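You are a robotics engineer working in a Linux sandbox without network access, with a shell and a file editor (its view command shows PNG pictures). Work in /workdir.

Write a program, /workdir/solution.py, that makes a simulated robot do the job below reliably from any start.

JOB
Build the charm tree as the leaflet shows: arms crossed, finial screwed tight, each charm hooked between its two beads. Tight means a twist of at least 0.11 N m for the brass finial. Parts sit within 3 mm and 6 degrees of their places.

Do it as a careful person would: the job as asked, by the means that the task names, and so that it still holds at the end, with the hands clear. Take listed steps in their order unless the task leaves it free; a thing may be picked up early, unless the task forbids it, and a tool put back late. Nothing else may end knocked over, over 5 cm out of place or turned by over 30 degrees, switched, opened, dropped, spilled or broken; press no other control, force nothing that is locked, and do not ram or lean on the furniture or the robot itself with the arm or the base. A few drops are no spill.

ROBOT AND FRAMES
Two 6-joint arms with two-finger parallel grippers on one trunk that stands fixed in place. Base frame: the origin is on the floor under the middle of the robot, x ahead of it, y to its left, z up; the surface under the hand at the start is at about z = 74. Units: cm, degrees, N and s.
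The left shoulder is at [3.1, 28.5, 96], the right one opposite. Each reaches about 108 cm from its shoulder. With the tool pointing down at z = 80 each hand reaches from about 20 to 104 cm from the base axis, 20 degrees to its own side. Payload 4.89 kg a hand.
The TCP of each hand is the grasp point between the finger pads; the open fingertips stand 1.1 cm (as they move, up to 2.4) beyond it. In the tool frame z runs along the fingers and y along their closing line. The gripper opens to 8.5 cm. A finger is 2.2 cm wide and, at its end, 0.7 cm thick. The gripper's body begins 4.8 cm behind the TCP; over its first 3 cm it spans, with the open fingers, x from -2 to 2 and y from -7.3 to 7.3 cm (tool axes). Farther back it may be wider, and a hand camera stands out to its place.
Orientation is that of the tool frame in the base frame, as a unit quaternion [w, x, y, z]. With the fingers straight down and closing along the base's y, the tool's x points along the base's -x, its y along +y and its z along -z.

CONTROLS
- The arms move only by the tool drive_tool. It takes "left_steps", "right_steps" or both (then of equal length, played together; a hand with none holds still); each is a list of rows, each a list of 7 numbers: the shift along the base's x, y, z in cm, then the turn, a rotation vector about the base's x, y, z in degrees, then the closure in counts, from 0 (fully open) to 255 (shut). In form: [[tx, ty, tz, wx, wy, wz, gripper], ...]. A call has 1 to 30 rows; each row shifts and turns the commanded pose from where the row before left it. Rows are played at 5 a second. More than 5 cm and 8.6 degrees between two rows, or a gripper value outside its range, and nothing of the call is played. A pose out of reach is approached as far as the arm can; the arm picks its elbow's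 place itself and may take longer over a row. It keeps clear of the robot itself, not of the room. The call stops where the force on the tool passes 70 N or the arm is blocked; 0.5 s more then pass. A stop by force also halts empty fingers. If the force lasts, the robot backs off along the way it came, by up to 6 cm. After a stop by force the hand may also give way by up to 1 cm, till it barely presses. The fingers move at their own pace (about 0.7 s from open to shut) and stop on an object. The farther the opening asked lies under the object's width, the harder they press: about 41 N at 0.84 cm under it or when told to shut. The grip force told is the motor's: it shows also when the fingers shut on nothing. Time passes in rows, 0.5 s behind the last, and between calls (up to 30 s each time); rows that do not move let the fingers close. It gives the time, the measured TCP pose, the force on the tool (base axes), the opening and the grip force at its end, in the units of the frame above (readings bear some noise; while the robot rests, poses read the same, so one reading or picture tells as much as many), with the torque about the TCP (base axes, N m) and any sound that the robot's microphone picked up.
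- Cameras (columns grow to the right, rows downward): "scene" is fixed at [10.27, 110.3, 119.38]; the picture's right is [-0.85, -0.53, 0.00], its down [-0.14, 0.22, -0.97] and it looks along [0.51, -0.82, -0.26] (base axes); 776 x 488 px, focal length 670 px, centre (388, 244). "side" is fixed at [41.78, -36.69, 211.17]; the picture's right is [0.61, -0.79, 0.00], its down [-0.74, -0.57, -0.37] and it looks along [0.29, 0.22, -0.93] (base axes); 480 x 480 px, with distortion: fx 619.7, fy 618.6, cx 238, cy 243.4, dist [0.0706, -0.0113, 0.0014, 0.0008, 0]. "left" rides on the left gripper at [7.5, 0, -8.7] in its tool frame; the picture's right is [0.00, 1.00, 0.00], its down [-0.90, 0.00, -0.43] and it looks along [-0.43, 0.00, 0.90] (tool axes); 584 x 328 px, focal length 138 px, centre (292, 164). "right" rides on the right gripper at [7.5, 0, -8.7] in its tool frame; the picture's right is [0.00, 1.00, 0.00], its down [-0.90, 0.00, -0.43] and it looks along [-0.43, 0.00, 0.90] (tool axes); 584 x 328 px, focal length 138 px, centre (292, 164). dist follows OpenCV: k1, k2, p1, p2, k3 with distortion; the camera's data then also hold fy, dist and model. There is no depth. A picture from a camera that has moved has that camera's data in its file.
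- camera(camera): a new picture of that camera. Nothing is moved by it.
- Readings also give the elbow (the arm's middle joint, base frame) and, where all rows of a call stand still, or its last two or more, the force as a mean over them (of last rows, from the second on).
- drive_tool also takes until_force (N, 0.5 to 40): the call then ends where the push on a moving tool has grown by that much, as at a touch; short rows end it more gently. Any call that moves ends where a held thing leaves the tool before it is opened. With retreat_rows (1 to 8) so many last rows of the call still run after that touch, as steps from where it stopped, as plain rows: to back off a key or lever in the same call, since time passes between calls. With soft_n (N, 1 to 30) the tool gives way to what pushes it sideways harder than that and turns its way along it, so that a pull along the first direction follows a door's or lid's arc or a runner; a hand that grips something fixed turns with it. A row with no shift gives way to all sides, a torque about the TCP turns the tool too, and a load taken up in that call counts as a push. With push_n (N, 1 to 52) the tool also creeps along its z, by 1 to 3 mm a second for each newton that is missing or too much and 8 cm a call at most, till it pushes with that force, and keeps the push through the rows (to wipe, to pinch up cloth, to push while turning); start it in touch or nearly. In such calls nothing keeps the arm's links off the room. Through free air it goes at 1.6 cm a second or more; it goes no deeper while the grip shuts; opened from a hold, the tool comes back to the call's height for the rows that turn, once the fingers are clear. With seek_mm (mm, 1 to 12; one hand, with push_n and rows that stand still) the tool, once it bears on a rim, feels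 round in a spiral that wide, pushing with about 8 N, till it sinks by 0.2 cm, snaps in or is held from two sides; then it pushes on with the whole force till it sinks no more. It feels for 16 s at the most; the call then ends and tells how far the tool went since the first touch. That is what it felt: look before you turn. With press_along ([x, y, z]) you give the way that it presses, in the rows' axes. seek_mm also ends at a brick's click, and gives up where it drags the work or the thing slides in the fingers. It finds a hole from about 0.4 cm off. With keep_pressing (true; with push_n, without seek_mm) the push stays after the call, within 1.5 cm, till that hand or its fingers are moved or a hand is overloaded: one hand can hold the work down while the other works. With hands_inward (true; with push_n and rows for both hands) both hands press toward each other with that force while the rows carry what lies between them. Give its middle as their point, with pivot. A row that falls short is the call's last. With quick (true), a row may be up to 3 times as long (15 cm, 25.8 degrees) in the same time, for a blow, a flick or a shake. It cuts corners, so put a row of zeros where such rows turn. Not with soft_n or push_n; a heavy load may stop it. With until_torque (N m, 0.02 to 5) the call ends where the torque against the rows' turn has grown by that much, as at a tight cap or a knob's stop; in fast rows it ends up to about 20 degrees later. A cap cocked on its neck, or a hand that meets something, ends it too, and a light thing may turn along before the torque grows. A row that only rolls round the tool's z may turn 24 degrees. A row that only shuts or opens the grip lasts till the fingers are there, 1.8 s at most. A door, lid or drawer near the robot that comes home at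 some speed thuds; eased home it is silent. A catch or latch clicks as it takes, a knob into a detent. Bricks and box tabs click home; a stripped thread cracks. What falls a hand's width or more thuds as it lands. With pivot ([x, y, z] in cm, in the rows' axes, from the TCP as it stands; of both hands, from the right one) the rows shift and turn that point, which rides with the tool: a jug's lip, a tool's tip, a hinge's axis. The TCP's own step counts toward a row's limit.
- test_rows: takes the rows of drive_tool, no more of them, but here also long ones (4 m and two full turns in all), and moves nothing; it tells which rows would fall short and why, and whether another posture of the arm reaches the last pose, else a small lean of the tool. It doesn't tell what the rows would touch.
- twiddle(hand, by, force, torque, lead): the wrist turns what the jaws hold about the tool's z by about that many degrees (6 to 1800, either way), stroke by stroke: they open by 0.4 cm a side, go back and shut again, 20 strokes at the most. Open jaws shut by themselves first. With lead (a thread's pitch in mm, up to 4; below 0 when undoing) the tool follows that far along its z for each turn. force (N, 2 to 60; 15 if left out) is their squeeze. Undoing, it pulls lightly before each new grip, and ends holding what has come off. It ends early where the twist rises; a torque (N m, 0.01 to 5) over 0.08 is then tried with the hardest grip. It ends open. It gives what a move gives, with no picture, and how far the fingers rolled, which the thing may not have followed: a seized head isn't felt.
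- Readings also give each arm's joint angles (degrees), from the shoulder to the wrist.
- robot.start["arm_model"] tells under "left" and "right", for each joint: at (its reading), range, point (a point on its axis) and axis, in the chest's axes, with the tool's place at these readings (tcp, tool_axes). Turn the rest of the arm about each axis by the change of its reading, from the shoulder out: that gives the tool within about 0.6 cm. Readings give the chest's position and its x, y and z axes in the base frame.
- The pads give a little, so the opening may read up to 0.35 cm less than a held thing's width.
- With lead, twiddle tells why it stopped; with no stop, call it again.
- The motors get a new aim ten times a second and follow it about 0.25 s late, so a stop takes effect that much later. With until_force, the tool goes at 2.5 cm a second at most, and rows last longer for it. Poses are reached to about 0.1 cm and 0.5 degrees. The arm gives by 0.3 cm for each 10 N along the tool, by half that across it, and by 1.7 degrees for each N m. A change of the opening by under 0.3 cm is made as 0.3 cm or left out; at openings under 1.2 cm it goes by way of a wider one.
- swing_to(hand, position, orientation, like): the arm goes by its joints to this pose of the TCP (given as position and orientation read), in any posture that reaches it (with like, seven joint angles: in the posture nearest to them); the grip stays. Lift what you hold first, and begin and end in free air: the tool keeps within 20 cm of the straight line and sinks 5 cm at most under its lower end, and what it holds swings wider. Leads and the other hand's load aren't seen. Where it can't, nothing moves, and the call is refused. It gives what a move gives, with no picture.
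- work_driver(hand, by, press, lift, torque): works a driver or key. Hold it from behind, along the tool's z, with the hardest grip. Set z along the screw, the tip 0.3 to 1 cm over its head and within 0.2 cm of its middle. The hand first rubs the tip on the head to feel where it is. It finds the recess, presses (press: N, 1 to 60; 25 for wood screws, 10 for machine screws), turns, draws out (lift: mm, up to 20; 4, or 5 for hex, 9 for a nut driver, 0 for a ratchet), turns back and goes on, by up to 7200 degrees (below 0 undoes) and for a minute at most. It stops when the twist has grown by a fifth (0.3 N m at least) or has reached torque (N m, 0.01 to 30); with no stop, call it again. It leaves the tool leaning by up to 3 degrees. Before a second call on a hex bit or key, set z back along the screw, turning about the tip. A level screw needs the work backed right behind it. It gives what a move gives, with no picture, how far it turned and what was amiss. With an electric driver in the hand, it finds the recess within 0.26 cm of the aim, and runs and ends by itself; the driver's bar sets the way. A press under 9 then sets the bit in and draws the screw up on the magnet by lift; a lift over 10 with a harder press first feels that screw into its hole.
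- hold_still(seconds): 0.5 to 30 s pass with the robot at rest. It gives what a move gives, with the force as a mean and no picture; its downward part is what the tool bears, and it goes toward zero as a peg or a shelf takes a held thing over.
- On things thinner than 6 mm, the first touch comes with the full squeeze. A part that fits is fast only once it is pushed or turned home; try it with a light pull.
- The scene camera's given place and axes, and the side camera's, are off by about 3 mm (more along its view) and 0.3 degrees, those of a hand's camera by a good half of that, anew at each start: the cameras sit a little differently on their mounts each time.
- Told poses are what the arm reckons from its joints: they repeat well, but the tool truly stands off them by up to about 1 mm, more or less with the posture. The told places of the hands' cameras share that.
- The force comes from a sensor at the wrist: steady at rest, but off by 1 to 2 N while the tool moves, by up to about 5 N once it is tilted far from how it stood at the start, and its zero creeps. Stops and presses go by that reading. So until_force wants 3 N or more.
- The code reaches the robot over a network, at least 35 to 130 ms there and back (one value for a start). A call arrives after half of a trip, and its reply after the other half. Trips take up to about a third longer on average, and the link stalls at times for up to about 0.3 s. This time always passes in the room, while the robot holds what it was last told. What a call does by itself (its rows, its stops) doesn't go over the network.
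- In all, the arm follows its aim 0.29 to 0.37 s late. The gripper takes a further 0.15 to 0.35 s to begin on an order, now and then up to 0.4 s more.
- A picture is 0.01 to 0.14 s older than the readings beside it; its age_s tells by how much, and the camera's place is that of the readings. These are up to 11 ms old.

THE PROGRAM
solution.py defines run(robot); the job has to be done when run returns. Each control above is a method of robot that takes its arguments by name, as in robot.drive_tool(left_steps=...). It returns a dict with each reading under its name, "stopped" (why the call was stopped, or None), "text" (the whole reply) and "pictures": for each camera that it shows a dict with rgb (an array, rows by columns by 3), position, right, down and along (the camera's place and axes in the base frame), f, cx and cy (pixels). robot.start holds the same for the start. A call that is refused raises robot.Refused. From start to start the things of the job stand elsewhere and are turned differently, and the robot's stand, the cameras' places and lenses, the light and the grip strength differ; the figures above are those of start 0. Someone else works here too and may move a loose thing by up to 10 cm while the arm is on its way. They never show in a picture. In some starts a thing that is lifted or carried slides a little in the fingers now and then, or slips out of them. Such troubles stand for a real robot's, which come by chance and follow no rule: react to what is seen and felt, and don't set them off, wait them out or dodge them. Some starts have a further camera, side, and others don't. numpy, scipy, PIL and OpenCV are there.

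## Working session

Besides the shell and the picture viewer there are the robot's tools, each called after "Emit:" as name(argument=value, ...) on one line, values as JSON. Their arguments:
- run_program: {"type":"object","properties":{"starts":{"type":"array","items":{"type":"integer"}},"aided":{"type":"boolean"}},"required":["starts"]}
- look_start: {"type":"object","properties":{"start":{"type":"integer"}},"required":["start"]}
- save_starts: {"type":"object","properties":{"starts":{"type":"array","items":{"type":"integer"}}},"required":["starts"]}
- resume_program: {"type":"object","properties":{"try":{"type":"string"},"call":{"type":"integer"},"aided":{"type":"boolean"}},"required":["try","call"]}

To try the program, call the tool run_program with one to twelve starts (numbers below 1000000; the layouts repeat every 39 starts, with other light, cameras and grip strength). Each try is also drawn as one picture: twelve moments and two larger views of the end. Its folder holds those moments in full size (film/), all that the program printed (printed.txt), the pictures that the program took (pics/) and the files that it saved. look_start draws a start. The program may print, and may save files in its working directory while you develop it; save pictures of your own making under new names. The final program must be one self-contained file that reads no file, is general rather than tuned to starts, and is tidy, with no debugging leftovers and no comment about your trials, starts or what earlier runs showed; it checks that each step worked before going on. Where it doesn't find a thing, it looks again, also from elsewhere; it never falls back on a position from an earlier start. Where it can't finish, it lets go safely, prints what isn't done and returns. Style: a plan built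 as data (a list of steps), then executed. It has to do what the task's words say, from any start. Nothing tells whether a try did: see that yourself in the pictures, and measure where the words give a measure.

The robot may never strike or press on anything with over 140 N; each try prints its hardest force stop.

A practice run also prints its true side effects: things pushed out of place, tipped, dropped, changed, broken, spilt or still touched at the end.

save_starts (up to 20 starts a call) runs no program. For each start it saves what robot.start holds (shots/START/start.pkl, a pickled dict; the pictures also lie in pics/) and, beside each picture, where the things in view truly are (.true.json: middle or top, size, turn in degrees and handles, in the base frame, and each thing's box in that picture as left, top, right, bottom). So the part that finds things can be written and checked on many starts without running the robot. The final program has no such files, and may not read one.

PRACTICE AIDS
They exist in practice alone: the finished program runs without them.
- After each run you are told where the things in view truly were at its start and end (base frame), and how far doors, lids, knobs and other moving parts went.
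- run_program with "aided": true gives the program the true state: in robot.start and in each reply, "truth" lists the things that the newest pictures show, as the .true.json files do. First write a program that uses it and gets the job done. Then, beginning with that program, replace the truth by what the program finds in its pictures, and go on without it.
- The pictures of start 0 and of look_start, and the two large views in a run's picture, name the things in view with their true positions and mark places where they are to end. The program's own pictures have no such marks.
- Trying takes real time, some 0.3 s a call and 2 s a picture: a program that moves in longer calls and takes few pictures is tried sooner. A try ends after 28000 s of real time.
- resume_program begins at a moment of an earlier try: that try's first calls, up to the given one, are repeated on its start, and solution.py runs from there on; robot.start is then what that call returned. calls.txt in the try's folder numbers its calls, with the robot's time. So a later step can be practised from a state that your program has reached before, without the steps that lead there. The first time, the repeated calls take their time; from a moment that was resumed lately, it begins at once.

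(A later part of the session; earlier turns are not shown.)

```bash
cd /workdir && ls -la . src keep && wc -l src/*.py && cat build.py && cat src/a_head.py src/b_parts.py
```

```text
.:
total 232
drwxr-xr-x  9 agent agent  4096 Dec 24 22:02 .
drwxr-xr-x 22 root  root   4096 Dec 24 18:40 ..
-rw-r--r--  1 agent agent   644 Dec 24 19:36 body.py
-rw-r--r--  1 agent agent   351 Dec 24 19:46 build.py
-rw-r--r--  1 agent agent  1886 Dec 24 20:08 dev.py
-rw-r--r--  1 agent agent   458 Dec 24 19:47 edges.json
-rw-r--r--  1 agent agent  2631 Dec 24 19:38 explib.py
drwxr-xr-x  4 agent agent  4096 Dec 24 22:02 keep
-rw-r--r--  1 agent agent   113 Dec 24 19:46 lib.py
drwxr-xr-x  2 agent agent  4096 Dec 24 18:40 pics
drwxr-xr-x 44 agent agent  4096 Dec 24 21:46 runs
drwxr-xr-x 41 agent agent  4096 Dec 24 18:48 shots
-rw-r--r--  1 agent agent  1104 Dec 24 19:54 show.py
-rw-r--r--  1 agent agent 81287 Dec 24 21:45 solution.py
drwxr-xr-x  2 agent agent  4096 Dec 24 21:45 src
drwxr-xr-x  3 agent agent  4096 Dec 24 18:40 start0
-rw-r--r--  1 agent agent   415 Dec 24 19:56 study.py
-rw-r--r--  1 agent agent   976 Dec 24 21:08 t1.py
-rw-r--r--  1 agent agent   780 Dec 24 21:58 t2.py
-rw-r--r--  1 agent agent  1433 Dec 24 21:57 t_any.py
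-rw-r--r--  1 agent agent  2081 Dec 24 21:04 t_bias.py
-rw-r--r--  1 agent agent  1164 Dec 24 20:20 t_cal.py
-rw-r--r--  1 agent agent   920 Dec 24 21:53 t_close.py
-rw-r--r--  1 agent agent  1720 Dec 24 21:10 t_find.py
-rw-r--r--  1 agent agent   770 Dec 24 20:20 t_fing.py
-rw-r--r--  1 agent agent   862 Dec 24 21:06 t_moves.py
-rw-r--r--  1 agent agent   338 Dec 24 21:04 t_ov.py
-rw-r--r--  1 agent agent  1620 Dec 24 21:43 t_prof.py
-rw-r--r--  1 agent agent  1244 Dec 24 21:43 t_prof2.py
-rw-r--r--  1 agent agent  2999 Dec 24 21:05 t_replay.py
-rw-r--r--  1 agent agent  1002 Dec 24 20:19 t_scores.py
-rw-r--r--  1 agent agent   416 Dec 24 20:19 t_show.py
-rw-r--r--  1 agent agent   628 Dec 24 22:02 t_site.py
-rw-r--r--  1 agent agent   904 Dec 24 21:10 t_state.py
-rw-r--r--  1 agent agent   342 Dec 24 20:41 t_truth.py
-rw-r--r--  1 agent agent  1130 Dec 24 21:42 t_zoom.py
-rw-r--r--  1 agent agent  2329 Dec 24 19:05 tools.py
drwxr-xr-x  2 agent agent  4096 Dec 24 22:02 v

keep:
total 92
drwxr-xr-x 4 agent agent  4096 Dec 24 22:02 .
drwxr-xr-x 9 agent agent  4096 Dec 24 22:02 ..
drwxr-xr-x 2 agent agent  4096 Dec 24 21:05 1
-rw-r--r-- 1 agent agent 77812 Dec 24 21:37 solution_013.py
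drwxr-xr-x 2 agent agent  4096 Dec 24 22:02 src_013

src:
total 124
drwxr-xr-x 2 agent agent  4096 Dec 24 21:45 .
drwxr-xr-x 9 agent agent  4096 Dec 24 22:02 ..
-rw-r--r-- 1 agent agent  2689 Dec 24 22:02 a_head.py
-rw-r--r-- 1 agent agent 12482 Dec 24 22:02 b_parts.py
-rw-r--r-- 1 agent agent 10362 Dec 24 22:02 c_arm.py
-rw-r--r-- 1 agent agent 10593 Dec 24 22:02 d_bench.py
-rw-r--r-- 1 agent agent 13972 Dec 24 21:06 e_view.py
-rw-r--r-- 1 agent agent  9233 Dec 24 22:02 f_find.py
-rw-r--r-- 1 agent agent  5436 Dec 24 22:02 g_robot.py
-rw-r--r-- 1 agent agent 14571 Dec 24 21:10 h_job.py
-rw-r--r-- 1 agent agent  2231 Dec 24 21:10 y_plan.py
-rw-r--r-- 1 agent agent  3452 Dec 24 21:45 z_drop.py
-rw-r--r-- 1 agent agent  5387 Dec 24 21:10 z_rec.py
-rw-r--r-- 1 agent agent   146 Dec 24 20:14 z_survey.py
   90 src/a_head.py
  227 src/b_parts.py
  189 src/c_arm.py
  208 src/d_bench.py
  258 src/e_view.py
  190 src/f_find.py
  120 src/g_robot.py
  308 src/h_job.py
   44 src/y_plan.py
   63 src/z_drop.py
   73 src/z_rec.py
    6 src/z_survey.py
 1776 total
import sys,glob,os
mode=sys.argv[1] if len(sys.argv)>1 else 'final'
files=[f for f in sorted(glob.glob('/workdir/src/[a-y]_*.py'))]
def text(extra=()): return ''.join(open(f).read() for f in files+[f'/workdir/src/{e}.py' for e in extra])
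if __name__=='__main__':
    open('/workdir/solution.py','w').write(text(sys.argv[1:] if mode!='final' else ()))
"""Build the charm tree: foot, mast, crossed arms with the spacer between them, finial and eight charms.

The parts are found by fitting solid models to the pictures of the two hand cameras. Grips and paths
are chosen against a model of the arms and of everything seen on the table. PLAN, at the end of the
file, lists the steps; each is checked before the next begins. Units are cm, degrees, N and N m.
"""
import heapq
from collections import Counter, namedtuple
from contextlib import suppress
from dataclasses import dataclass
from itertools import islice, product

import cv2
import numpy as np
from numpy.linalg import inv, norm
from scipy.sparse.csgraph import dijkstra
from scipy.spatial.distance import cdist
from scipy.spatial.transform import Rotation

TABLE = 74.0
HANDS = ('left', 'right')


def other(hand):
    return HANDS[hand == 'left']


class Setback(Exception):
    """A step did not go as meant, and has to be begun anew."""


# ---------------------------------------------------------------------------------------------------
# Poses, as 4 x 4 matrices
# ---------------------------------------------------------------------------------------------------

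def shift(x=0.0, y=0.0, z=0.0):
    pose = np.eye(4)
    pose[:3, 3] = x, y, z
    return pose


def turn(x=0.0, y=0.0, z=0.0):
    """The turn by a rotation vector."""
    pose = np.eye(4)
    pose[:3, :3] = cv2.Rodrigues(np.radians([x, y, z]))[0]
    return pose


def place(pose, points):
    """Points given in the frame of a pose, in the frame that the pose is given in."""
    return np.asarray(points) @ pose[:3, :3].T + pose[:3, 3]


def heading(pose):
    return np.degrees(np.arctan2(pose[1, 0], pose[0, 0]))


def angle(a, b):
    return np.degrees(np.arccos(np.clip(np.dot(a, b) / (norm(a) * norm(b)), -1, 1)))


def lean(pose):
    return angle(pose[:3, 2], (0, 0, 1))


def gap(a, b):
    return norm(a[:3, 3] - b[:3, 3])


def step_between(a, b):
    """The shift and the rotation vector, in base axes, that take pose a to pose b."""
    rotation = Rotation.from_matrix(b[:3, :3] @ a[:3, :3].T)
    return np.r_[b[:3, 3] - a[:3, 3], rotation.as_rotvec(degrees=True)]


def stepped(pose, step):
    """The pose after a shift and a turn about its own origin."""
    moved = turn(*step[3:]) @ pose
    moved[:3, 3] = pose[:3, 3] + step[:3]
    return moved


def line(a, b, stride, swing=7.0):
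    """Poses on the straight way from a to b, without a, at most a stride and a swing apart."""
    step = step_between(a, b)
    count = int(np.ceil(max(norm(step[:3]) / stride, norm(step[3:]) / swing, 1e-6)))
    return [stepped(a, step * (k + 1) / count) for k in range(count)]


DOWN = turn(y=180)


# ---------------------------------------------------------------------------------------------------
# The parts. Each has its z upward when it stands; its origin is at the middle of its underside,
# a charm's at the middle of its hook's loop, which opens toward x.
# ---------------------------------------------------------------------------------------------------

Solid = namedtuple('Solid', 'colour points flat')
Rest = namedtuple('Rest', 'pose yaws')
Grip = namedtuple('Grip', 'pose width cost askew', defaults=(0, 0))

FINGERTIP = 2.35
GAPS = (5.6, 11.2)
SQUARE, AROUND = range(0, 360, 90), range(0, 360, 15)


@dataclass
class Model:
    solids: list            # its looks, as convex solids; flat ones are drawn under all others
    balls: np.ndarray       # the room that it takes
    marks: list             # (colour, point) pairs by which it is first spotted
    rests: list             # the ways it may be found on the table, the usual one first
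    turns: tuple = (0,)     # the turns about its z that leave it the same
    grips: list = ()        # the grips with which it can be built in
    rescues: list = ()      # further grips, only for setting it right after a fall
    stands: list = ()       # the poses over the table in which it may be let go, the best first
    flip: np.ndarray = None  # the turn end over end that leaves it the same, if there is one

    @property
    def middle(self):
        return np.mean([point for _, point in self.marks], axis=0)


def box(colour, x, y, z, flat=False):
    """A box of half sizes, or of ranges, along each axis."""
    ranges = [(-size, size) if np.isscalar(size) else size for size in (x, y, z)]
    return Solid(colour, np.array(list(product(*ranges)), float), flat)


def lathe(colour, profile, pose=np.eye(4), flat=False, sides=16):
    """A convex solid turned about z from (radius, height) pairs."""
    around = np.arange(sides) * 2 * np.pi / sides
    rings = [np.c_[r * np.cos(around), r * np.sin(around), np.full(sides, z)] for r, z in profile]
    return Solid(colour, place(pose, np.vstack(rings)), flat)


def band(colour, path, thickness, width):
    """A strip bent along a path of (x, z) points, as a list of solids."""
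    solids = []
    for a, b in zip(np.array(path[:-1]), np.array(path[1:])):
        side = np.array([a[1] - b[1], b[0] - a[0]]) * thickness / 2 / norm(b - a)
        corners = [(x, y * width / 2, z) for x, z in (a + side, a - side, b + side, b - side) for y in (-1, 1)]
        solids.append(Solid(colour, np.array(corners), False))
    return solids


def chain(start, end, radius, spacing=None):
    """Balls (x, y, z, radius) in a row, which stand for a shape when room is checked."""
    count = int(np.ceil(norm(np.subtract(end, start)) / (spacing or 1.2 * radius))) + 1
    return np.c_[np.linspace(start, end, count), np.full(count, radius)]


def ring(reach, height, radius, count):
    around = (np.arange(count) + 0.5) * 2 * np.pi / count
    return np.c_[reach * np.cos(around), reach * np.sin(around), np.full(count, height), np.full(count, radius)]


def slab(x, y, height):
    r = height / 2
    return np.vstack([chain((u, r - y, r), (u, y - r, r), r, 2.2) for u in np.linspace(r - x, x - r, int(x) - 1)])


def grips_at(height, width, yaws, tilts, inset, ideal=0, cost=0):
    """Grips on a part's axis, tilted about the closing line; a tilt over 0 brings the camera low.

    The middle of the fingertips lies inset beyond the point of the axis at the given height.
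    """
    return [Grip(shift(z=height) @ turn(z=yaw) @ turn(y=-tilt) @ DOWN @ shift(z=inset - FINGERTIP), width,
                 cost + abs(abs(tilt) - ideal) / 30) for yaw, tilt in product(yaws, tilts)]


def grips_to(low, width, yaws, tilts, inset=0.85, **liking):
    """Grips in which the pads reach down to the height low."""
    slopes = np.radians(np.abs(tilts))
    heights = low + inset * np.cos(slopes) + 1.1 * np.sin(slopes)
    return [grip for height, tilt in zip(heights, tilts) for grip in grips_at(height, width, yaws, [tilt], inset, **liking)]


def both_ways(*tilts):
    return [side * tilt for tilt in tilts for side in (1, -1)]


def lying(height, middle, yaws, tipped=90):
    """The rest of a part on its side, with the given point of its axis over the origin."""
    return Rest(shift(z=height) @ turn(y=tipped) @ shift(z=-middle), yaws)


def foot_model():
    solids = [lathe('dark', [(7.2, 0), (7.2, 1.0), (6.2, 1.6)], flat=True, sides=40),
              lathe('gold', [(5.95, 1.61)], flat=True, sides=40),
              lathe('dark', [(5.65, 1.62)], flat=True, sides=40),
              box('dark', 2, 2, (1.6, 3.6), flat=True)]
    balls = np.vstack([ring(6.4, 0.8, 0.85, 32), ring(4.2, 0.7, 0.95, 12), ring(1.4, 2.5, 1.15, 4)])
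    marks = [('dark', (x, y, 1.0)) for x, y, _, _ in np.vstack([ring(6.5, 0, 0, 12), ring(3.5, 0, 0, 6)])]
    return Model(solids, balls, marks, [Rest(np.eye(4), (0,))], SQUARE,
                 grips_to(2.0, 4.0, SQUARE, [0] + both_ways(20, 35)), stands=[np.eye(4)])


def mast_model():
    shaft, post = np.linspace(1.9, 14.4, 5), np.linspace(14.4, 21.05, 6)
    solids = [box('wood', 0.7, 0.7, (0, 1.8), flat=True), lathe('gold', [(0.3, 21.05), (0.3, 22.3)], sides=8)]
    solids += [box('red', 1, 1, ends) for ends in zip(shaft, shaft[1:])]
    solids += [box('wood', 0.5, 0.5, ends) for ends in zip(post, post[1:])]
    balls = np.vstack([chain((0, 0, 1.0), (0, 0, 13.3), 1.1), chain((0, 0, 14.8), (0, 0, 21.7), 0.6)])
    marks = [('red', (0, 0, z)) for z in np.linspace(2.5, 14, 8)] + [('wood', (0, 0, z)) for z in (16, 18, 20)]
    grips = [grip for low in (7.5, 9.5) for grip in grips_to(low, 2.0, SQUARE, (50, 60, 70, 80), 1.9, ideal=45)]
    grips += [grip._replace(askew=askew, cost=grip.cost + abs(askew) / 12) for askew in [0] + both_ways(10, 17)
              for grip in grips_to(9.0, 2.0, SQUARE, (55, 62, 70), ideal=60, cost=2)]
    for tilt, inset in ((90, 0.75), (75, 0.5), (60, 0.25)):
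        grips += grips_at(9.5, 2.0, SQUARE, both_ways(tilt), inset, ideal=75, cost=4)
    rescues = [grip for height in (3.5, 7, 12.5) for grip in grips_at(height, 2.0, SQUARE, both_ways(90), 0.75, 90, 5)]
    rescues += [grip for height in (3.5, 7, 12.5) for grip in grips_at(height, 2.0, SQUARE, both_ways(60, 120), 0.25, 90, 5)]
    flat = lying(1.0, 10, range(0, 360, 6))
    return Model(solids, balls, marks, [Rest(shift(z=0.7), (0,)), flat], SQUARE, grips, rescues,
                 [shift(z=height) @ flat.pose @ turn(z=yaw) for height in (0, 1.5) for yaw in SQUARE])


def arm_model():
    solids = [box('dark', 1.3, 1.3, (0, 1.4))]
    beads = [middle + side for middle in GAPS for side in (-0.9, 0.9)]
    for way in (-90, 90):
        axis = shift(z=0.7) @ turn(y=way)
        solids += [lathe('gold', [(0.45, b - 0.45), (0.65, b - 0.15), (0.65, b + 0.15), (0.45, b + 0.45)], axis)
                   for b in beads]
        solids += [lathe('dark', [(0.4, start), (0.4, end - 0.45)], axis)
                   for start, end in zip([1.3] + [b + 0.45 for b in beads], beads)]
    balls = np.vstack([chain((-12, 0, 0.7), (12, 0, 0.7), 0.62, 0.9), ring(0.9, 0.7, 0.7, 4)])
    marks = [('gold', (side * b, 0, 0.7)) for b in beads for side in (-1, 1)]
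    marks += [('dark', (side * x, y, 0.7)) for side in (-1, 1)
              for x, y in ((0.8, 0.8), (0.8, -0.8), (2.2, 0), (3.4, 0), (8.4, 0))]
    return Model(solids, balls, marks, [Rest(np.eye(4), range(0, 180, 3))], (0, 180),
                 grips_to(0.2, 2.6, (0, 180), [0] + both_ways(20, 35)),
                 grips_to(0.6, 2.6, (0, 180), [0] + both_ways(20, 35), cost=3), [np.eye(4)], shift(z=1.4) @ DOWN)


def spacer_model():
    solids = [lathe('red', [(1.0, 0), (1.2, 0.25), (1.2, 3.75), (1.0, 4.0)])]
    marks = [('red', (0, 0, z)) for z in (0.4, 1.4, 2.6, 3.4)]
    grips = grips_to(1.0, 2.4, AROUND, [0, -50, -60, -70] + both_ways(20, 35), 1.1)
    rescues = [grip for tilt, inset in ((30, 0.2), (45, 0.3), (60, 0.5), (75, 0.7), (90, 0.9))
               for grip in grips_at(2.4, 2.4, (0, 180), both_ways(tilt), inset, 60, 2)]
    return Model(solids, chain((0, 0, 1.1), (0, 0, 2.9), 1.2), marks,
                 [Rest(np.eye(4), (0,)), lying(1.2, 2, range(0, 180, 15))], AROUND, grips, rescues,
                 [np.eye(4)], shift(z=4) @ DOWN)


def finial_model():
    solids = [lathe('gold', [(1.1, 0), (1.42, 0.3), (1.48, 0.6), (1.49, 1.55), (1.2, 2.1), (0.52, 2.7)], sides=24),
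              lathe('gold', [(0.52, 2.7), (0.05, 3.4)], sides=8)]
    balls = np.array([(0, 0, 1.2, 1.45), (0, 0, 2.8, 0.5)])
    marks = [('gold', (x, y, z)) for x, y, z, _ in ring(0.8, 0.8, 0, 4)] + [('gold', (0, 0, 2.3))]
    grips = grips_to(0.25, 2.95, AROUND, [0, -50, -60, -70] + both_ways(20, 35))
    rescues = grips_at(1.3, 2.95, (0, 180), both_ways(50, 60, 70, 80, 90, 105, 128), 0.55, 70, 2)
    return Model(solids, balls, marks, [Rest(np.eye(4), (0,)), lying(1.1, 1.7, range(0, 360, 30), 128)], AROUND,
                 grips, rescues, [np.eye(4)] + [shift(z=0.4) @ turn(y=tilt) for tilt in both_ways(20)])


def charm_model(colour, pouch):
    loop = [(-0.87 * np.cos(a), 0.87 * np.sin(a)) for a in np.linspace(0, np.pi, 6)]
    solids = band('gold', [(0, -3.5), (0, -2.6), (-0.87, -1.15)] + loop + [(0.87, -0.3)], 0.2, 0.7)
    solids += [lathe('red', [(0.62, -10.0), (0.42, -7.5)], flat=True, sides=8)]
    if pouch:
        solids += [lathe(colour, [(0.8, -7.6), (1.6, -7.1), (2.0, -6.1), (1.75, -5.1), (0.7, -3.9)]),
                   lathe(colour, [(0.7, -3.9), (1.05, -3.2)])]
    else:
        up = np.linspace(-1.35, 1.35, 8)
        solids += [lathe(colour, zip(1.9 * np.cos(up), 1.9 * np.sin(up) - 5.5))]
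    belly, girth = (-5.9, 4.0) if pouch else (-5.5, 3.8)
    balls = np.vstack([[(0, 0, 0, 0.95), (-0.4, 0, -1.7, 0.6), (0, 0, -3.2, 0.9), (0, 0, belly, girth / 2)],
                       chain((0, 0, -9.4), (0, 0, -8.2), 0.6)])
    marks = [(colour, (x, y, z)) for x, y, z, _ in ring(1.1, -5.7, 0, 6)] + [(colour, (0, 0, -4.6))]
    rests = [Rest(shift(z=height), (0,)) for height in (10.4, 10.0, 13.0)] + [lying(1.9, belly, (0, 90))]
    return Model(solids, balls, marks, rests, (0,), grips_to(-0.9, 1.9, (90, 270), [0] + both_ways(10, 20, 30)),
                 grips_at(belly, girth, range(0, 360, 10), both_ways(45, 55, 65, 75), 0.9, 55, 2), [shift(z=10.0)])


def block_model(x, y, height):
    marks = [('wood', (u, v, height)) for u, v in product((0.6 - x, 0, x - 0.6), np.linspace(0.6 - y, y - 0.6, 5))]
    return Model([box('wood', x, y, (0, height), flat=True)], slab(x, y, height), marks,
                 [Rest(np.eye(4), range(0, 90 if x == y else 180, 4))])


CHARMS = {'yellow': True, 'red': False, 'green': True, 'blue': False}
MODELS = {'foot': foot_model(), 'mast': mast_model(), 'arm': arm_model(), 'spacer': spacer_model(),
          'finial': finial_model(), 'mast block': block_model(3.5, 3.5, 2.6), 'charm block': block_model(6.5, 13, 3.0),
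          **{colour + ' charm': charm_model(colour, pouch) for colour, pouch in CHARMS.items()}}


class Thing:
    """A part or block that has been seen; seat is its pose on the tree once it is built in."""

    def __init__(self, kind, pose, seat=None):
        self.kind, self.model, self.pose, self.seat = kind, MODELS[kind], pose, seat

    def balls(self, pose=None):
        balls = self.model.balls
        return np.c_[place(self.pose if pose is None else pose, balls[:, :3]), balls[:, 3]]

    def middle(self):
        return place(self.pose, self.model.middle)

    def unlikeness(self, a, b):
        """How far its shape in one pose stands off its shape in another."""
        return cdist(self.balls(a), self.balls(b)).min(1).max()

    def settle(self, within):
        """Of the poses in which it looks the same, take the one nearest to a rest; that very rest if it is near."""
        turns = range(360) if self.model.turns is AROUND else self.model.turns
        ends = [np.eye(4)] + [self.model.flip] * (self.model.flip is not None)
        options = []
        for end, yaw, rest in product(ends, turns, self.model.rests):
            pose = self.pose @ end @ turn(z=yaw)
            ground = pose @ inv(rest.pose)
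            level = shift(*ground[:2, 3], TABLE) @ turn(z=heading(ground)) @ rest.pose
            options.append((lean(ground) + abs(ground[2, 3] - TABLE), pose, level))
        _, pose, level = min(options, key=lambda option: option[0])
        self.pose = level if self.unlikeness(pose, level) < within else pose
```

```bash
cd /workdir && cat src/c_arm.py src/d_bench.py
```

```text
# ---------------------------------------------------------------------------------------------------
# The robot's arms: joints, room, and paths
# ---------------------------------------------------------------------------------------------------

SHOULDER = np.array([6.0, 42.0, 96.0])
UPPER_ARM, FOREARM, SIDESTEP, WRIST, TOOL = 42.5, 39.2, 13.4, 10.0, 24.2
JOINT_LOW = np.array([-100, -80, 12, -55, 18, -168])
JOINT_HIGH = np.array([100, 105, 150, 262, 162, 168])
JOINT_TRAVEL = np.array([1.3, 1.2, 0.8, 0.5, 0.45, 0.2])
WIDE_BERTH, NARROW_BERTH = 2.5, 0.8
WIDE_OPEN, CAMERA = 8.52, (7.5, 0, -8.7)


def fingertip(width):
    """How far the fingertips stand beyond the TCP at an opening."""
    return np.sqrt(5.715 ** 2 - (width / 2 - 0.51) ** 2) - 3.26


def gripper_boxes(width):
    """The gripper's half toward the tool's y: rows of x, y and z ranges and the room each box needs."""
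    tip, face = fingertip(width), width / 2
    return np.array([(-1.1, 1.1, face, face + 0.75, tip - 2.0, tip, 0.0),
                     (-1.35, 1.35, face, face + 1.3, tip - 3.6, tip - 2.0, 0.0),
                     (-2.0, 2.0, face, face + 3.2, -4.85, tip - 3.6, 0.2),
                     (-2.0, 2.0, -1.0, min(face + 4.3, 7.3), -6.3, -4.85, 0.0),
                     (-2.0, 2.0, -1.0, 7.3, -10.0, -6.3, 0.3),
                     (-5.3, -3.0, -1.0, 2.0, -11.8, -8.0, 0.1),
                     (6.2, 9.9, -1.0, 1.5, -11.8, -8.0, 0.5),
                     (3.0, 7.0, -1.0, 0.7, -14.0, -10.0, 0.5)])


class Arm:
    """One arm. Its six joints are reckoned as the left arm's; the right arm is its mirror image."""

    def __init__(self, hand):
        self.mirror = np.diag([1.0, 1.0 if hand == 'left' else -1.0, 1.0, 1.0])

    def joints(self, poses, slack=0):
        """The joint angles for each tool pose; a row of NaN where it is out of reach."""
        poses = self.mirror @ np.reshape(poses, (-1, 4, 4)) @ self.mirror
        x, z = poses[:, :3, 0], poses[:, :3, 2]
        centre = poses[:, :3, 3] - TOOL * z - SHOULDER
        with np.errstate(invalid='ignore', divide='ignore'):
            swing = np.arctan2(centre[:, 1], centre[:, 0]) + np.arcsin(SIDESTEP / norm(centre[:, :2], axis=1))
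            ahead, aside = self.plane(swing)
            bend = np.arccos(-(z * aside).sum(1))
            link = np.cross(z, aside) / np.sin(bend)[:, None]
            pitch = np.arctan2((link * ahead).sum(1), link[:, 2])
            out, up = (centre * ahead).sum(1) - WRIST * np.sin(pitch), centre[:, 2] - WRIST * np.cos(pitch)
            elbow = np.arccos((out ** 2 + up ** 2 - UPPER_ARM ** 2 - FOREARM ** 2) / (2 * UPPER_ARM * FOREARM))
            lift = np.arctan2(out, up) - np.arctan2(FOREARM * np.sin(elbow), UPPER_ARM + FOREARM * np.cos(elbow))
            roll = np.arctan2((x * np.cross(z, link)).sum(1), -(x * link).sum(1))
            angles = np.degrees(np.c_[-swing, lift, elbow, lift + elbow - pitch + np.pi / 2, bend, roll])
            angles[:, 3] = (angles[:, 3] + 80) % 360 - 80
            angles[~((angles >= JOINT_LOW - slack) & (angles <= JOINT_HIGH + slack)).all(1)] = np.nan
        return angles

    @staticmethod
    def plane(swing):
        zero = np.zeros_like(swing)
        return np.c_[np.cos(swing), np.sin(swing), zero], np.c_[-np.sin(swing), np.cos(swing), zero]

    def shape(self, angles):
        """For each row of joint angles, the tool pose and balls that cover the links, shoulder first."""
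        swing, lift, elbow, wrist, bend, roll = np.radians(np.reshape(angles, (-1, 6))).T
        ahead, aside = self.plane(-swing)

        def way(pitch):
            return ahead * np.sin(pitch)[:, None] + np.outer(np.cos(pitch), (0, 0, 1))

        pitch = lift + elbow - wrist + np.pi / 2
        link = way(pitch)
        z = way(pitch + np.pi / 2) * np.sin(bend)[:, None] - aside * np.cos(bend)[:, None]
        x = np.cross(z, link) * np.sin(roll)[:, None] - link * np.cos(roll)[:, None]
        knee = SHOULDER + UPPER_ARM * way(lift)
        first = knee + FOREARM * way(lift + elbow)
        second = first - SIDESTEP * aside
        centre = second + WRIST * link
        poses = np.tile(np.eye(4), (len(z), 1, 1))
        poses[:, :3] = np.stack([x, np.cross(z, x), z, centre + TOOL * z], axis=2)
        links = [(SHOULDER - SIDESTEP * aside, knee - SIDESTEP * aside, 6.5, 6), (knee, first, 5.5, 8),
                 (first + 2 * aside, second, 5.0, 4), (second - 2 * link, centre + 2 * link, 5.0, 4),
                 (centre - 2 * z, centre + (TOOL - 12.5) * z, 4.2, 5)]
        balls = np.stack([np.c_[a + (b - a) * share, np.full(len(z), radius)]
                          for a, b, radius, count in links for share in np.linspace(0, 1, count)], axis=1)
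        return self.mirror @ poses @ self.mirror, balls @ self.mirror

    def balls(self, pose):
        """The whole arm with its gripper, as something for the other arm to keep clear of."""
        tool = np.array([(0, 0, -2, 7.0), (0, 0, -8, 8.5), (8, 0, -10, 4.5)])
        links = np.nan_to_num(self.shape(self.joints(pose, 12))[1][0])
        return np.vstack([links + (0, 0, 0, 2.0), np.c_[place(pose, tool[:, :3]), tool[:, 3]]])

    def room(self, angles, width, obstacles, edge, load=None):
        """The spare room at each row of joint angles; under 0, something would be touched.

        The table begins at x = edge. A load is given as balls in the tool's frame.
        """
        poses, links = self.shape(angles)
        boxes = gripper_boxes(width)
        low, high, need = boxes[:, 0:6:2], boxes[:, 1:6:2], boxes[:, 6]
        corners = np.array([list(product(b[0:2], (-b[3], b[3]), b[4:6])) for b in boxes])
        heights = np.einsum('nk,bck->nbc', poses[:, 2, :3], corners).min(2) + poses[:, 2, 3:] - TABLE
        spare = np.minimum((heights[:, 2:] - 1.0).min(1), 12 * heights[:, :2].min(1))
        beside = np.maximum(edge - links[..., 0], 0)
        spare = np.minimum(spare, (np.hypot(beside, np.maximum(links[..., 2] - TABLE, 0)) - links[..., 3]).min(1) - 1.5)
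        for k, (pose, link) in enumerate(zip(poses, links)):
            local = (np.vstack([obstacles, link[:14]])[:, :3] - pose[:3, 3]) @ pose[:3, :3]
            radii = np.r_[obstacles[:, 3], link[:14, 3] + 1.5]
            near = norm(local - (0, 0, -6), axis=1) < radii + 15
            if near.any():
                points = local[near, None]
                points[..., 1] = abs(points[..., 1])
                outside = norm(np.maximum(np.maximum(low - points, points - high), 0), axis=2)
                spare[k] = min(spare[k], (outside - radii[near, None] - need).min())
            spare[k] = min(spare[k], apart(link[6:], obstacles) - 1.0)
            if load is not None:
                carried = np.c_[place(pose, load[:, :3]), load[:, 3]]
                spare[k] = min(spare[k], apart(carried, obstacles), 1.0 + (carried[:, 2] - carried[:, 3]).min() - TABLE)
        return spare

    def waypoints(self, start, goal, ends, scattered):
        """Postures to go by: over and behind both ends, on a grid between them, and some scattered near them."""
        poses = [shift(z=up) @ pose @ shift(z=-back) for pose in (start, goal)
                 for up, back in product((0, 3, 6, 10, 14, 19, 25), (0, 5)) if up or back]
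        way = goal[:2, 3] - start[:2, 3]
        low, high = sorted((start[1, 3], goal[1, 3]))
        for x, y, z in product(range(50, 100, 8), np.arange(low - 16, high + 17, 8), range(90, 120, 8)):
            share = np.clip(((x, y) - start[:2, 3]) @ way / (way @ way + 1), 0, 1)
            poses.append(self.shape(ends[0] + share * (ends[1] - ends[0]))[0][0])
            poses[-1][:3, 3] = x, y, z
        steps = np.random.default_rng(0).normal(0, 1, (scattered, 6)) * (7, 7, 6, 10, 10, 15) + (0, 0, 2, 0, 0, 0)
        poses += [stepped(pose, step) for pose in (start, goal) for step in steps]
        angles = self.joints(poses)
        return angles[~np.isnan(angles[:, 0])]

    def route(self, start, goal, width, obstacles, edge, load=None, scattered=0):
        """A short, clear way from start to goal, as legs of tool poses; None if there is none.

        It keeps a wide berth where it can, and a load over the table. Legs are checked only once
        the shortest way leads through them.
        """
        ends = self.joints([start, goal], 12)
        if np.isnan(ends).any():
            return None
        at_ends = self.room(ends, width, obstacles, edge, load)

        def penalties(angles):
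            places = self.shape(angles)[0][:, :3, 3]
            far = cdist(places, [start[:3, 3], goal[:3, 3]])
            wanted = np.minimum((at_ends - 0.25 + 0.15 * far).min(1), WIDE_BERTH)
            needed = np.minimum((at_ends - 0.25 + 0.03 * far).min(1), NARROW_BERTH)
            spare = self.room(angles, width, obstacles, edge, load)
            overhang = np.maximum(edge + 6 - places[:, 0], 0) * (load is not None)
            return np.where(spare < needed, np.inf, 4 * np.maximum(wanted - spare, 0) + overhang)

        def leg(a, b):
            return np.linspace(stops[a], stops[b], int(lengths[a, b] / 1.2) + 2)

        stops = self.waypoints(start, goal, ends, scattered)
        stops = np.vstack([ends, stops[np.isfinite(penalties(stops))]])
        lengths = cdist(stops * JOINT_TRAVEL, stops * JOINT_TRAVEL)
        costs, checked, best, best_cost = lengths + 5, set(), None, np.inf
        for effort in range(1500):
            (_, least, *_), before = dijkstra(costs, indices=0, return_predecessors=True)
            if least + effort / 8 >= best_cost:
                break
            path = [1]
            while path[0]:
                path.insert(0, before[path[0]])
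            pairs = list(zip(path, path[1:]))
            for pair in set(pairs) - checked:
                costs[pair] += penalties(leg(*pair)).sum()
            checked.update(pairs)
            if sum(costs[pair] for pair in pairs) < best_cost:
                best, best_cost = pairs, sum(costs[pair] for pair in pairs)
        if best:
            return [self.shape(leg(*pair))[0] for pair in best]
        return None if scattered else self.route(start, goal, width, obstacles, edge, load, 200)


def apart(a, b):
    """The least distance between two sets of balls."""
    return (cdist(a[:, :3], b[:, :3]) - a[:, 3:] - b[:, 3]).min()


ARMS = {hand: Arm(hand) for hand in HANDS}


# ---------------------------------------------------------------------------------------------------
# The bench: what stands where, and the choice of grips and of the tree's site
# ---------------------------------------------------------------------------------------------------

Transfer = namedtuple('Transfer', 'cost hand thing grip goal')

OPEN_TO_TAKE, OPEN_TO_LEAVE = 2.0, 1.2
BACK_OFF, LIFT = 6.0, 3.2


def strain(hand, poses, width, obstacles, edge, load=None):
    """How awkward a short run of tool poses is: 0 when easy, infinite when it cannot be done."""
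    angles = ARMS[hand].joints(poses)
    if np.isnan(angles).any() or abs(np.diff(angles, axis=0)).max(initial=0) > 45:
        return np.inf
    spare = ARMS[hand].room(angles, width, obstacles, edge, load).min()
    if spare < 0:
        return np.inf
    margin = np.minimum(angles - JOINT_LOW, JOINT_HIGH - angles).min(0)
    return 1.5 * max(0, 1 - spare) + np.maximum(0, 1 - margin / 18).sum()


def gripping(thing, grip):
    """The tool's pose to take a thing; one taken askew turns square as the fingers shut."""
    return thing.pose @ turn(z=grip.askew) @ grip.pose


def way_in(pose):
    return [pose @ shift(z=-back) for back in (BACK_OFF, BACK_OFF / 2, 0)]


def sinking(*heights):
    """A way down onto a goal, as shifts in the base frame."""
    return [shift(z=height) for height in heights]


def on_way(goal, offset):
    """A goal shifted by an offset, whose z is upward and whose x and y go with the goal's heading."""
    level = turn(z=heading(goal))
    return shift(*place(level, offset[:3, 3])) @ goal


SETTING = sinking(1.5, 0.6, 0)


class Bench:
    """The things seen on the table, the x of its near edge and the y of its ends."""

    def __init__(self, things=(), edge=50.0, ends=(-90.0, 90.0)):
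        self.things, self.edge, self.ends = list(things), edge, ends

    def all(self, kind):
        return [thing for thing in self.things if thing.kind == kind]

    def loose(self, kind):
        return [thing for thing in self.all(kind) if thing.seat is None]

    def tree(self):
        return [thing for thing in self.things if thing.seat is not None]

    def balls(self, without=()):
        return np.vstack([thing.balls() for thing in self.things if thing not in without] + [(0, 0, 0, 0)])

    def taking(self, hand, thing, grip):
        """The strain of reaching for a thing and lifting it."""
        pose = gripping(thing, grip)
        return strain(hand, way_in(pose) + [shift(z=LIFT) @ pose], grip.width + OPEN_TO_TAKE, self.balls(), self.edge)

    def leaving(self, hand, thing, grip, goal, way):
        """The strain of bringing a thing along a way to a goal, letting go and backing off."""
        course = [on_way(goal, offset) for offset in way]
        poses, others = [pose @ grip.pose for pose in course], self.balls([thing])
        cost = strain(hand, poses[:-1], grip.width, others, self.edge)
        if cost < np.inf:
            cost = max(cost, strain(hand, way_in(poses[-1]), grip.width + OPEN_TO_LEAVE,
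                                    np.vstack([others, thing.balls(course[-1])]), self.edge))
            loose = self.balls([thing] + self.tree())
            if min(apart(thing.balls(pose), loose) for pose in course) < 0.4:
                return np.inf
        return cost

    def transfers(self, things, goals, way, rescue=False, held=None):
        """The ways to bring one of the things to one of the goals, given as (pose, cost); the easiest first.

        Each is judged by its joint travel first, and more closely only once it heads the queue.
        """
        queue, taking = [], {}
        for hand, thing in product([held.hand] if held else HANDS, things if goals else []):
            grips = [held.grip] if held else [*thing.model.grips, *(thing.model.rescues if rescue else [])]
            arrivals = np.array([on_way(goal, way[0]) for goal, _ in goals])
            for grip in grips:
                start = ARMS[hand].joints(gripping(thing, grip), 12 if held else 0)
                if not np.isnan(start).any():
                    ends = ARMS[hand].joints(arrivals @ grip.pose)
                    costs = (norm((ends - start) * JOINT_TRAVEL, axis=1) + 0.15 * abs(ends[:, 5])) / 100 + grip.cost
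                    for k in np.flatnonzero(np.isfinite(costs)):
                        queue.append((costs[k] + goals[k][1], len(queue), bool(held), hand, thing, grip, goals[k][0]))
        heapq.heapify(queue)
        while queue:
            cost, number, stage, *choice = heapq.heappop(queue)
            key = choice[0], choice[1], id(choice[2])
            if stage == 2:
                yield Transfer(cost, *choice)
                continue
            if stage == 0 and key not in taking:
                taking[key] = self.taking(*choice[:3])
            cost += self.leaving(*choice, way) if stage else taking[key]
            if cost < np.inf:
                heapq.heappush(queue, (cost, number, stage + 1, *choice))

    def free_spots(self, radius, without, liking, count, keep_off=np.zeros((0, 4))):
        """Up to count well-spread (cost, x, y) with room for a disc, the best liked first."""
        others = np.vstack([self.balls(without), keep_off])
        spots, chosen = [], []
        for x, y in product(np.arange(self.edge + radius + 2, self.edge + 33, 1.5), np.arange(-20, 42, 1.5)):
            room = (norm(others[:, :2] - (x, y), axis=1) - others[:, 3]).min() - radius
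            if room > 1.0:
                spots.append((liking(x, y) + 2 * max(0, 1 - room / 5), x, y))
        for cost, x, y in sorted(spots):
            if len(chosen) < count and all(np.hypot(x - u, y - v) > 4 for _, u, v in chosen):
                chosen.append((cost, x, y))
        return chosen

    def in_the_way(self, site):
        """The small loose parts that stand on a site for the tree, or too close to it."""
        return [thing for thing in self.loose('spacer') + self.loose('finial') if gap(thing.pose, site) < 10.5]

    def resting_places(self, thing, site, count=4):
        """Goals on the bare table for a part, away from the tree's site.

        As a last resort, one that has fallen is only moved to open ground, and stays the way up that it is.
        """
        stands = [(stand, 0.3 * rank) for rank, stand in enumerate(thing.model.stands)]
        if lean(thing.pose) > 30:
            attitude = shift(*-thing.middle()) @ thing.pose
            balls = thing.balls(attitude)
            stands.append((shift(z=(balls[:, 3] - balls[:, 2]).max()) @ attitude, 8))
        keep_off = np.array([(*site[:3, 3], 13.0)])
        others = np.vstack([self.balls([thing]), keep_off])
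        spots = self.free_spots(4, [thing], lambda x, y: np.hypot(x - self.edge - 16, y - site[1, 3]) / 15, count, keep_off)
        goals = []
        for (cost, x, y), yaw, (stand, penalty) in product(spots, range(0, 360, 30), stands):
            goal = shift(x, y, TABLE) @ turn(z=yaw) @ stand
            balls = thing.balls(goal)
            if apart(balls, others) > 1.5 and balls[:, 0].min() > self.edge + 2:
                goals.append((goal, cost + penalty))
        return goals

    def rehearse(self, steps, site, limit):
        """What all the steps would cost with the tree at a site; infinite from the limit on."""
        bench = Bench([Thing(thing.kind, thing.pose) for thing in self.things], self.edge, self.ends)
        moves = [([thing], bench.resting_places(thing, site), SETTING, None) for thing in bench.in_the_way(site)]
        total = 2.0 * len(moves)
        moves += [(step.kind, goals_for(step, site), step.way, step.seat) for step in steps if step.kind]
        for things, goals, way, seat in moves:
            best = next(bench.transfers(things if seat is None else bench.loose(things), goals, way), None)
            total += best.cost if best else 30
            if total >= limit:
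                return np.inf
            if best:
                best.thing.pose, best.thing.seat = best.goal, seat
        return total

    def choose_site(self, steps):
        """Where, and how turned, the foot should stand so that every step is within easy reach."""
        foot = self.all('foot')[0]

        def liking(x, y):
            here = shift(x, y, TABLE)
            return np.hypot(max(x - 66, 0), 0.7 * y) / 4 + 2 * len(self.in_the_way(here)) + gap(here, foot.pose) / 30

        best, best_cost = None, 150
        small = self.loose('spacer') + self.loose('finial')
        for rank, (_, x, y) in enumerate(self.free_spots(7.2, [foot] + small, liking, 14)):
            for yaw in (45, 135, 0, 90) if rank < 4 or best_cost > 45 else ():
                site = shift(x, y, TABLE) @ turn(z=yaw)
                crowding = 3 * max(0, 1 - apart(foot.balls(site), self.balls([foot] + self.in_the_way(site))) / 5)
                cost = crowding + self.rehearse(steps, site, best_cost - crowding)
                if cost < best_cost:
                    best, best_cost = site, cost
        return best

    def close_lookouts(self, thing, count=3):
        """Hands and poses from which to see a thing from close by and from sides well apart."""
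        point, others = thing.middle(), self.balls([thing])
        obstacles = np.vstack([others, thing.balls() + (0, 0, 0, 1.5), (*point, 6.5 if 'charm' in thing.kind else 3.5)])
        options, chosen = [], []
        for hand, yaw, tilt, back in product(HANDS, range(0, 360, 30), (-25, 0, 25, 50, 70), (6, 10, 15, 21)):
            pose = shift(*point) @ turn(z=yaw) @ turn(y=-tilt) @ DOWN @ shift(z=-back)
            sight = place(pose, CAMERA) - point
            sight /= norm(sight)
            cost = strain(hand, [pose], WIDE_OPEN, obstacles, self.edge) + back / 5
            if cost < np.inf:
                hidden = apart(chain(point + 3 * sight, point + 14 * sight, 0.8), others) < 0
                options.append((cost + 4 * hidden + 4 * max(0, 0.55 - sight[2]), hand, pose, sight))
        while options and len(chosen) < count:
            chosen.append(min(options, key=lambda option: option[0] + sum(
                0.5 * (option[1] != hand) + max(0, 55 - angle(option[3], sight)) / 8 for _, hand, _, sight in chosen)))
        return [(hand, pose) for _, hand, pose, _ in chosen]


def goals_for(step, site):
    """The poses, with their costs, in which a step's part may sit on a tree at a site."""
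    if step.kind.endswith('charm'):
        return [(site @ step.seat, 0), (site @ step.seat @ turn(z=180), 0.7)]
    return [(site @ step.seat @ turn(z=yaw), 0) for yaw in MODELS[step.kind].turns]
```

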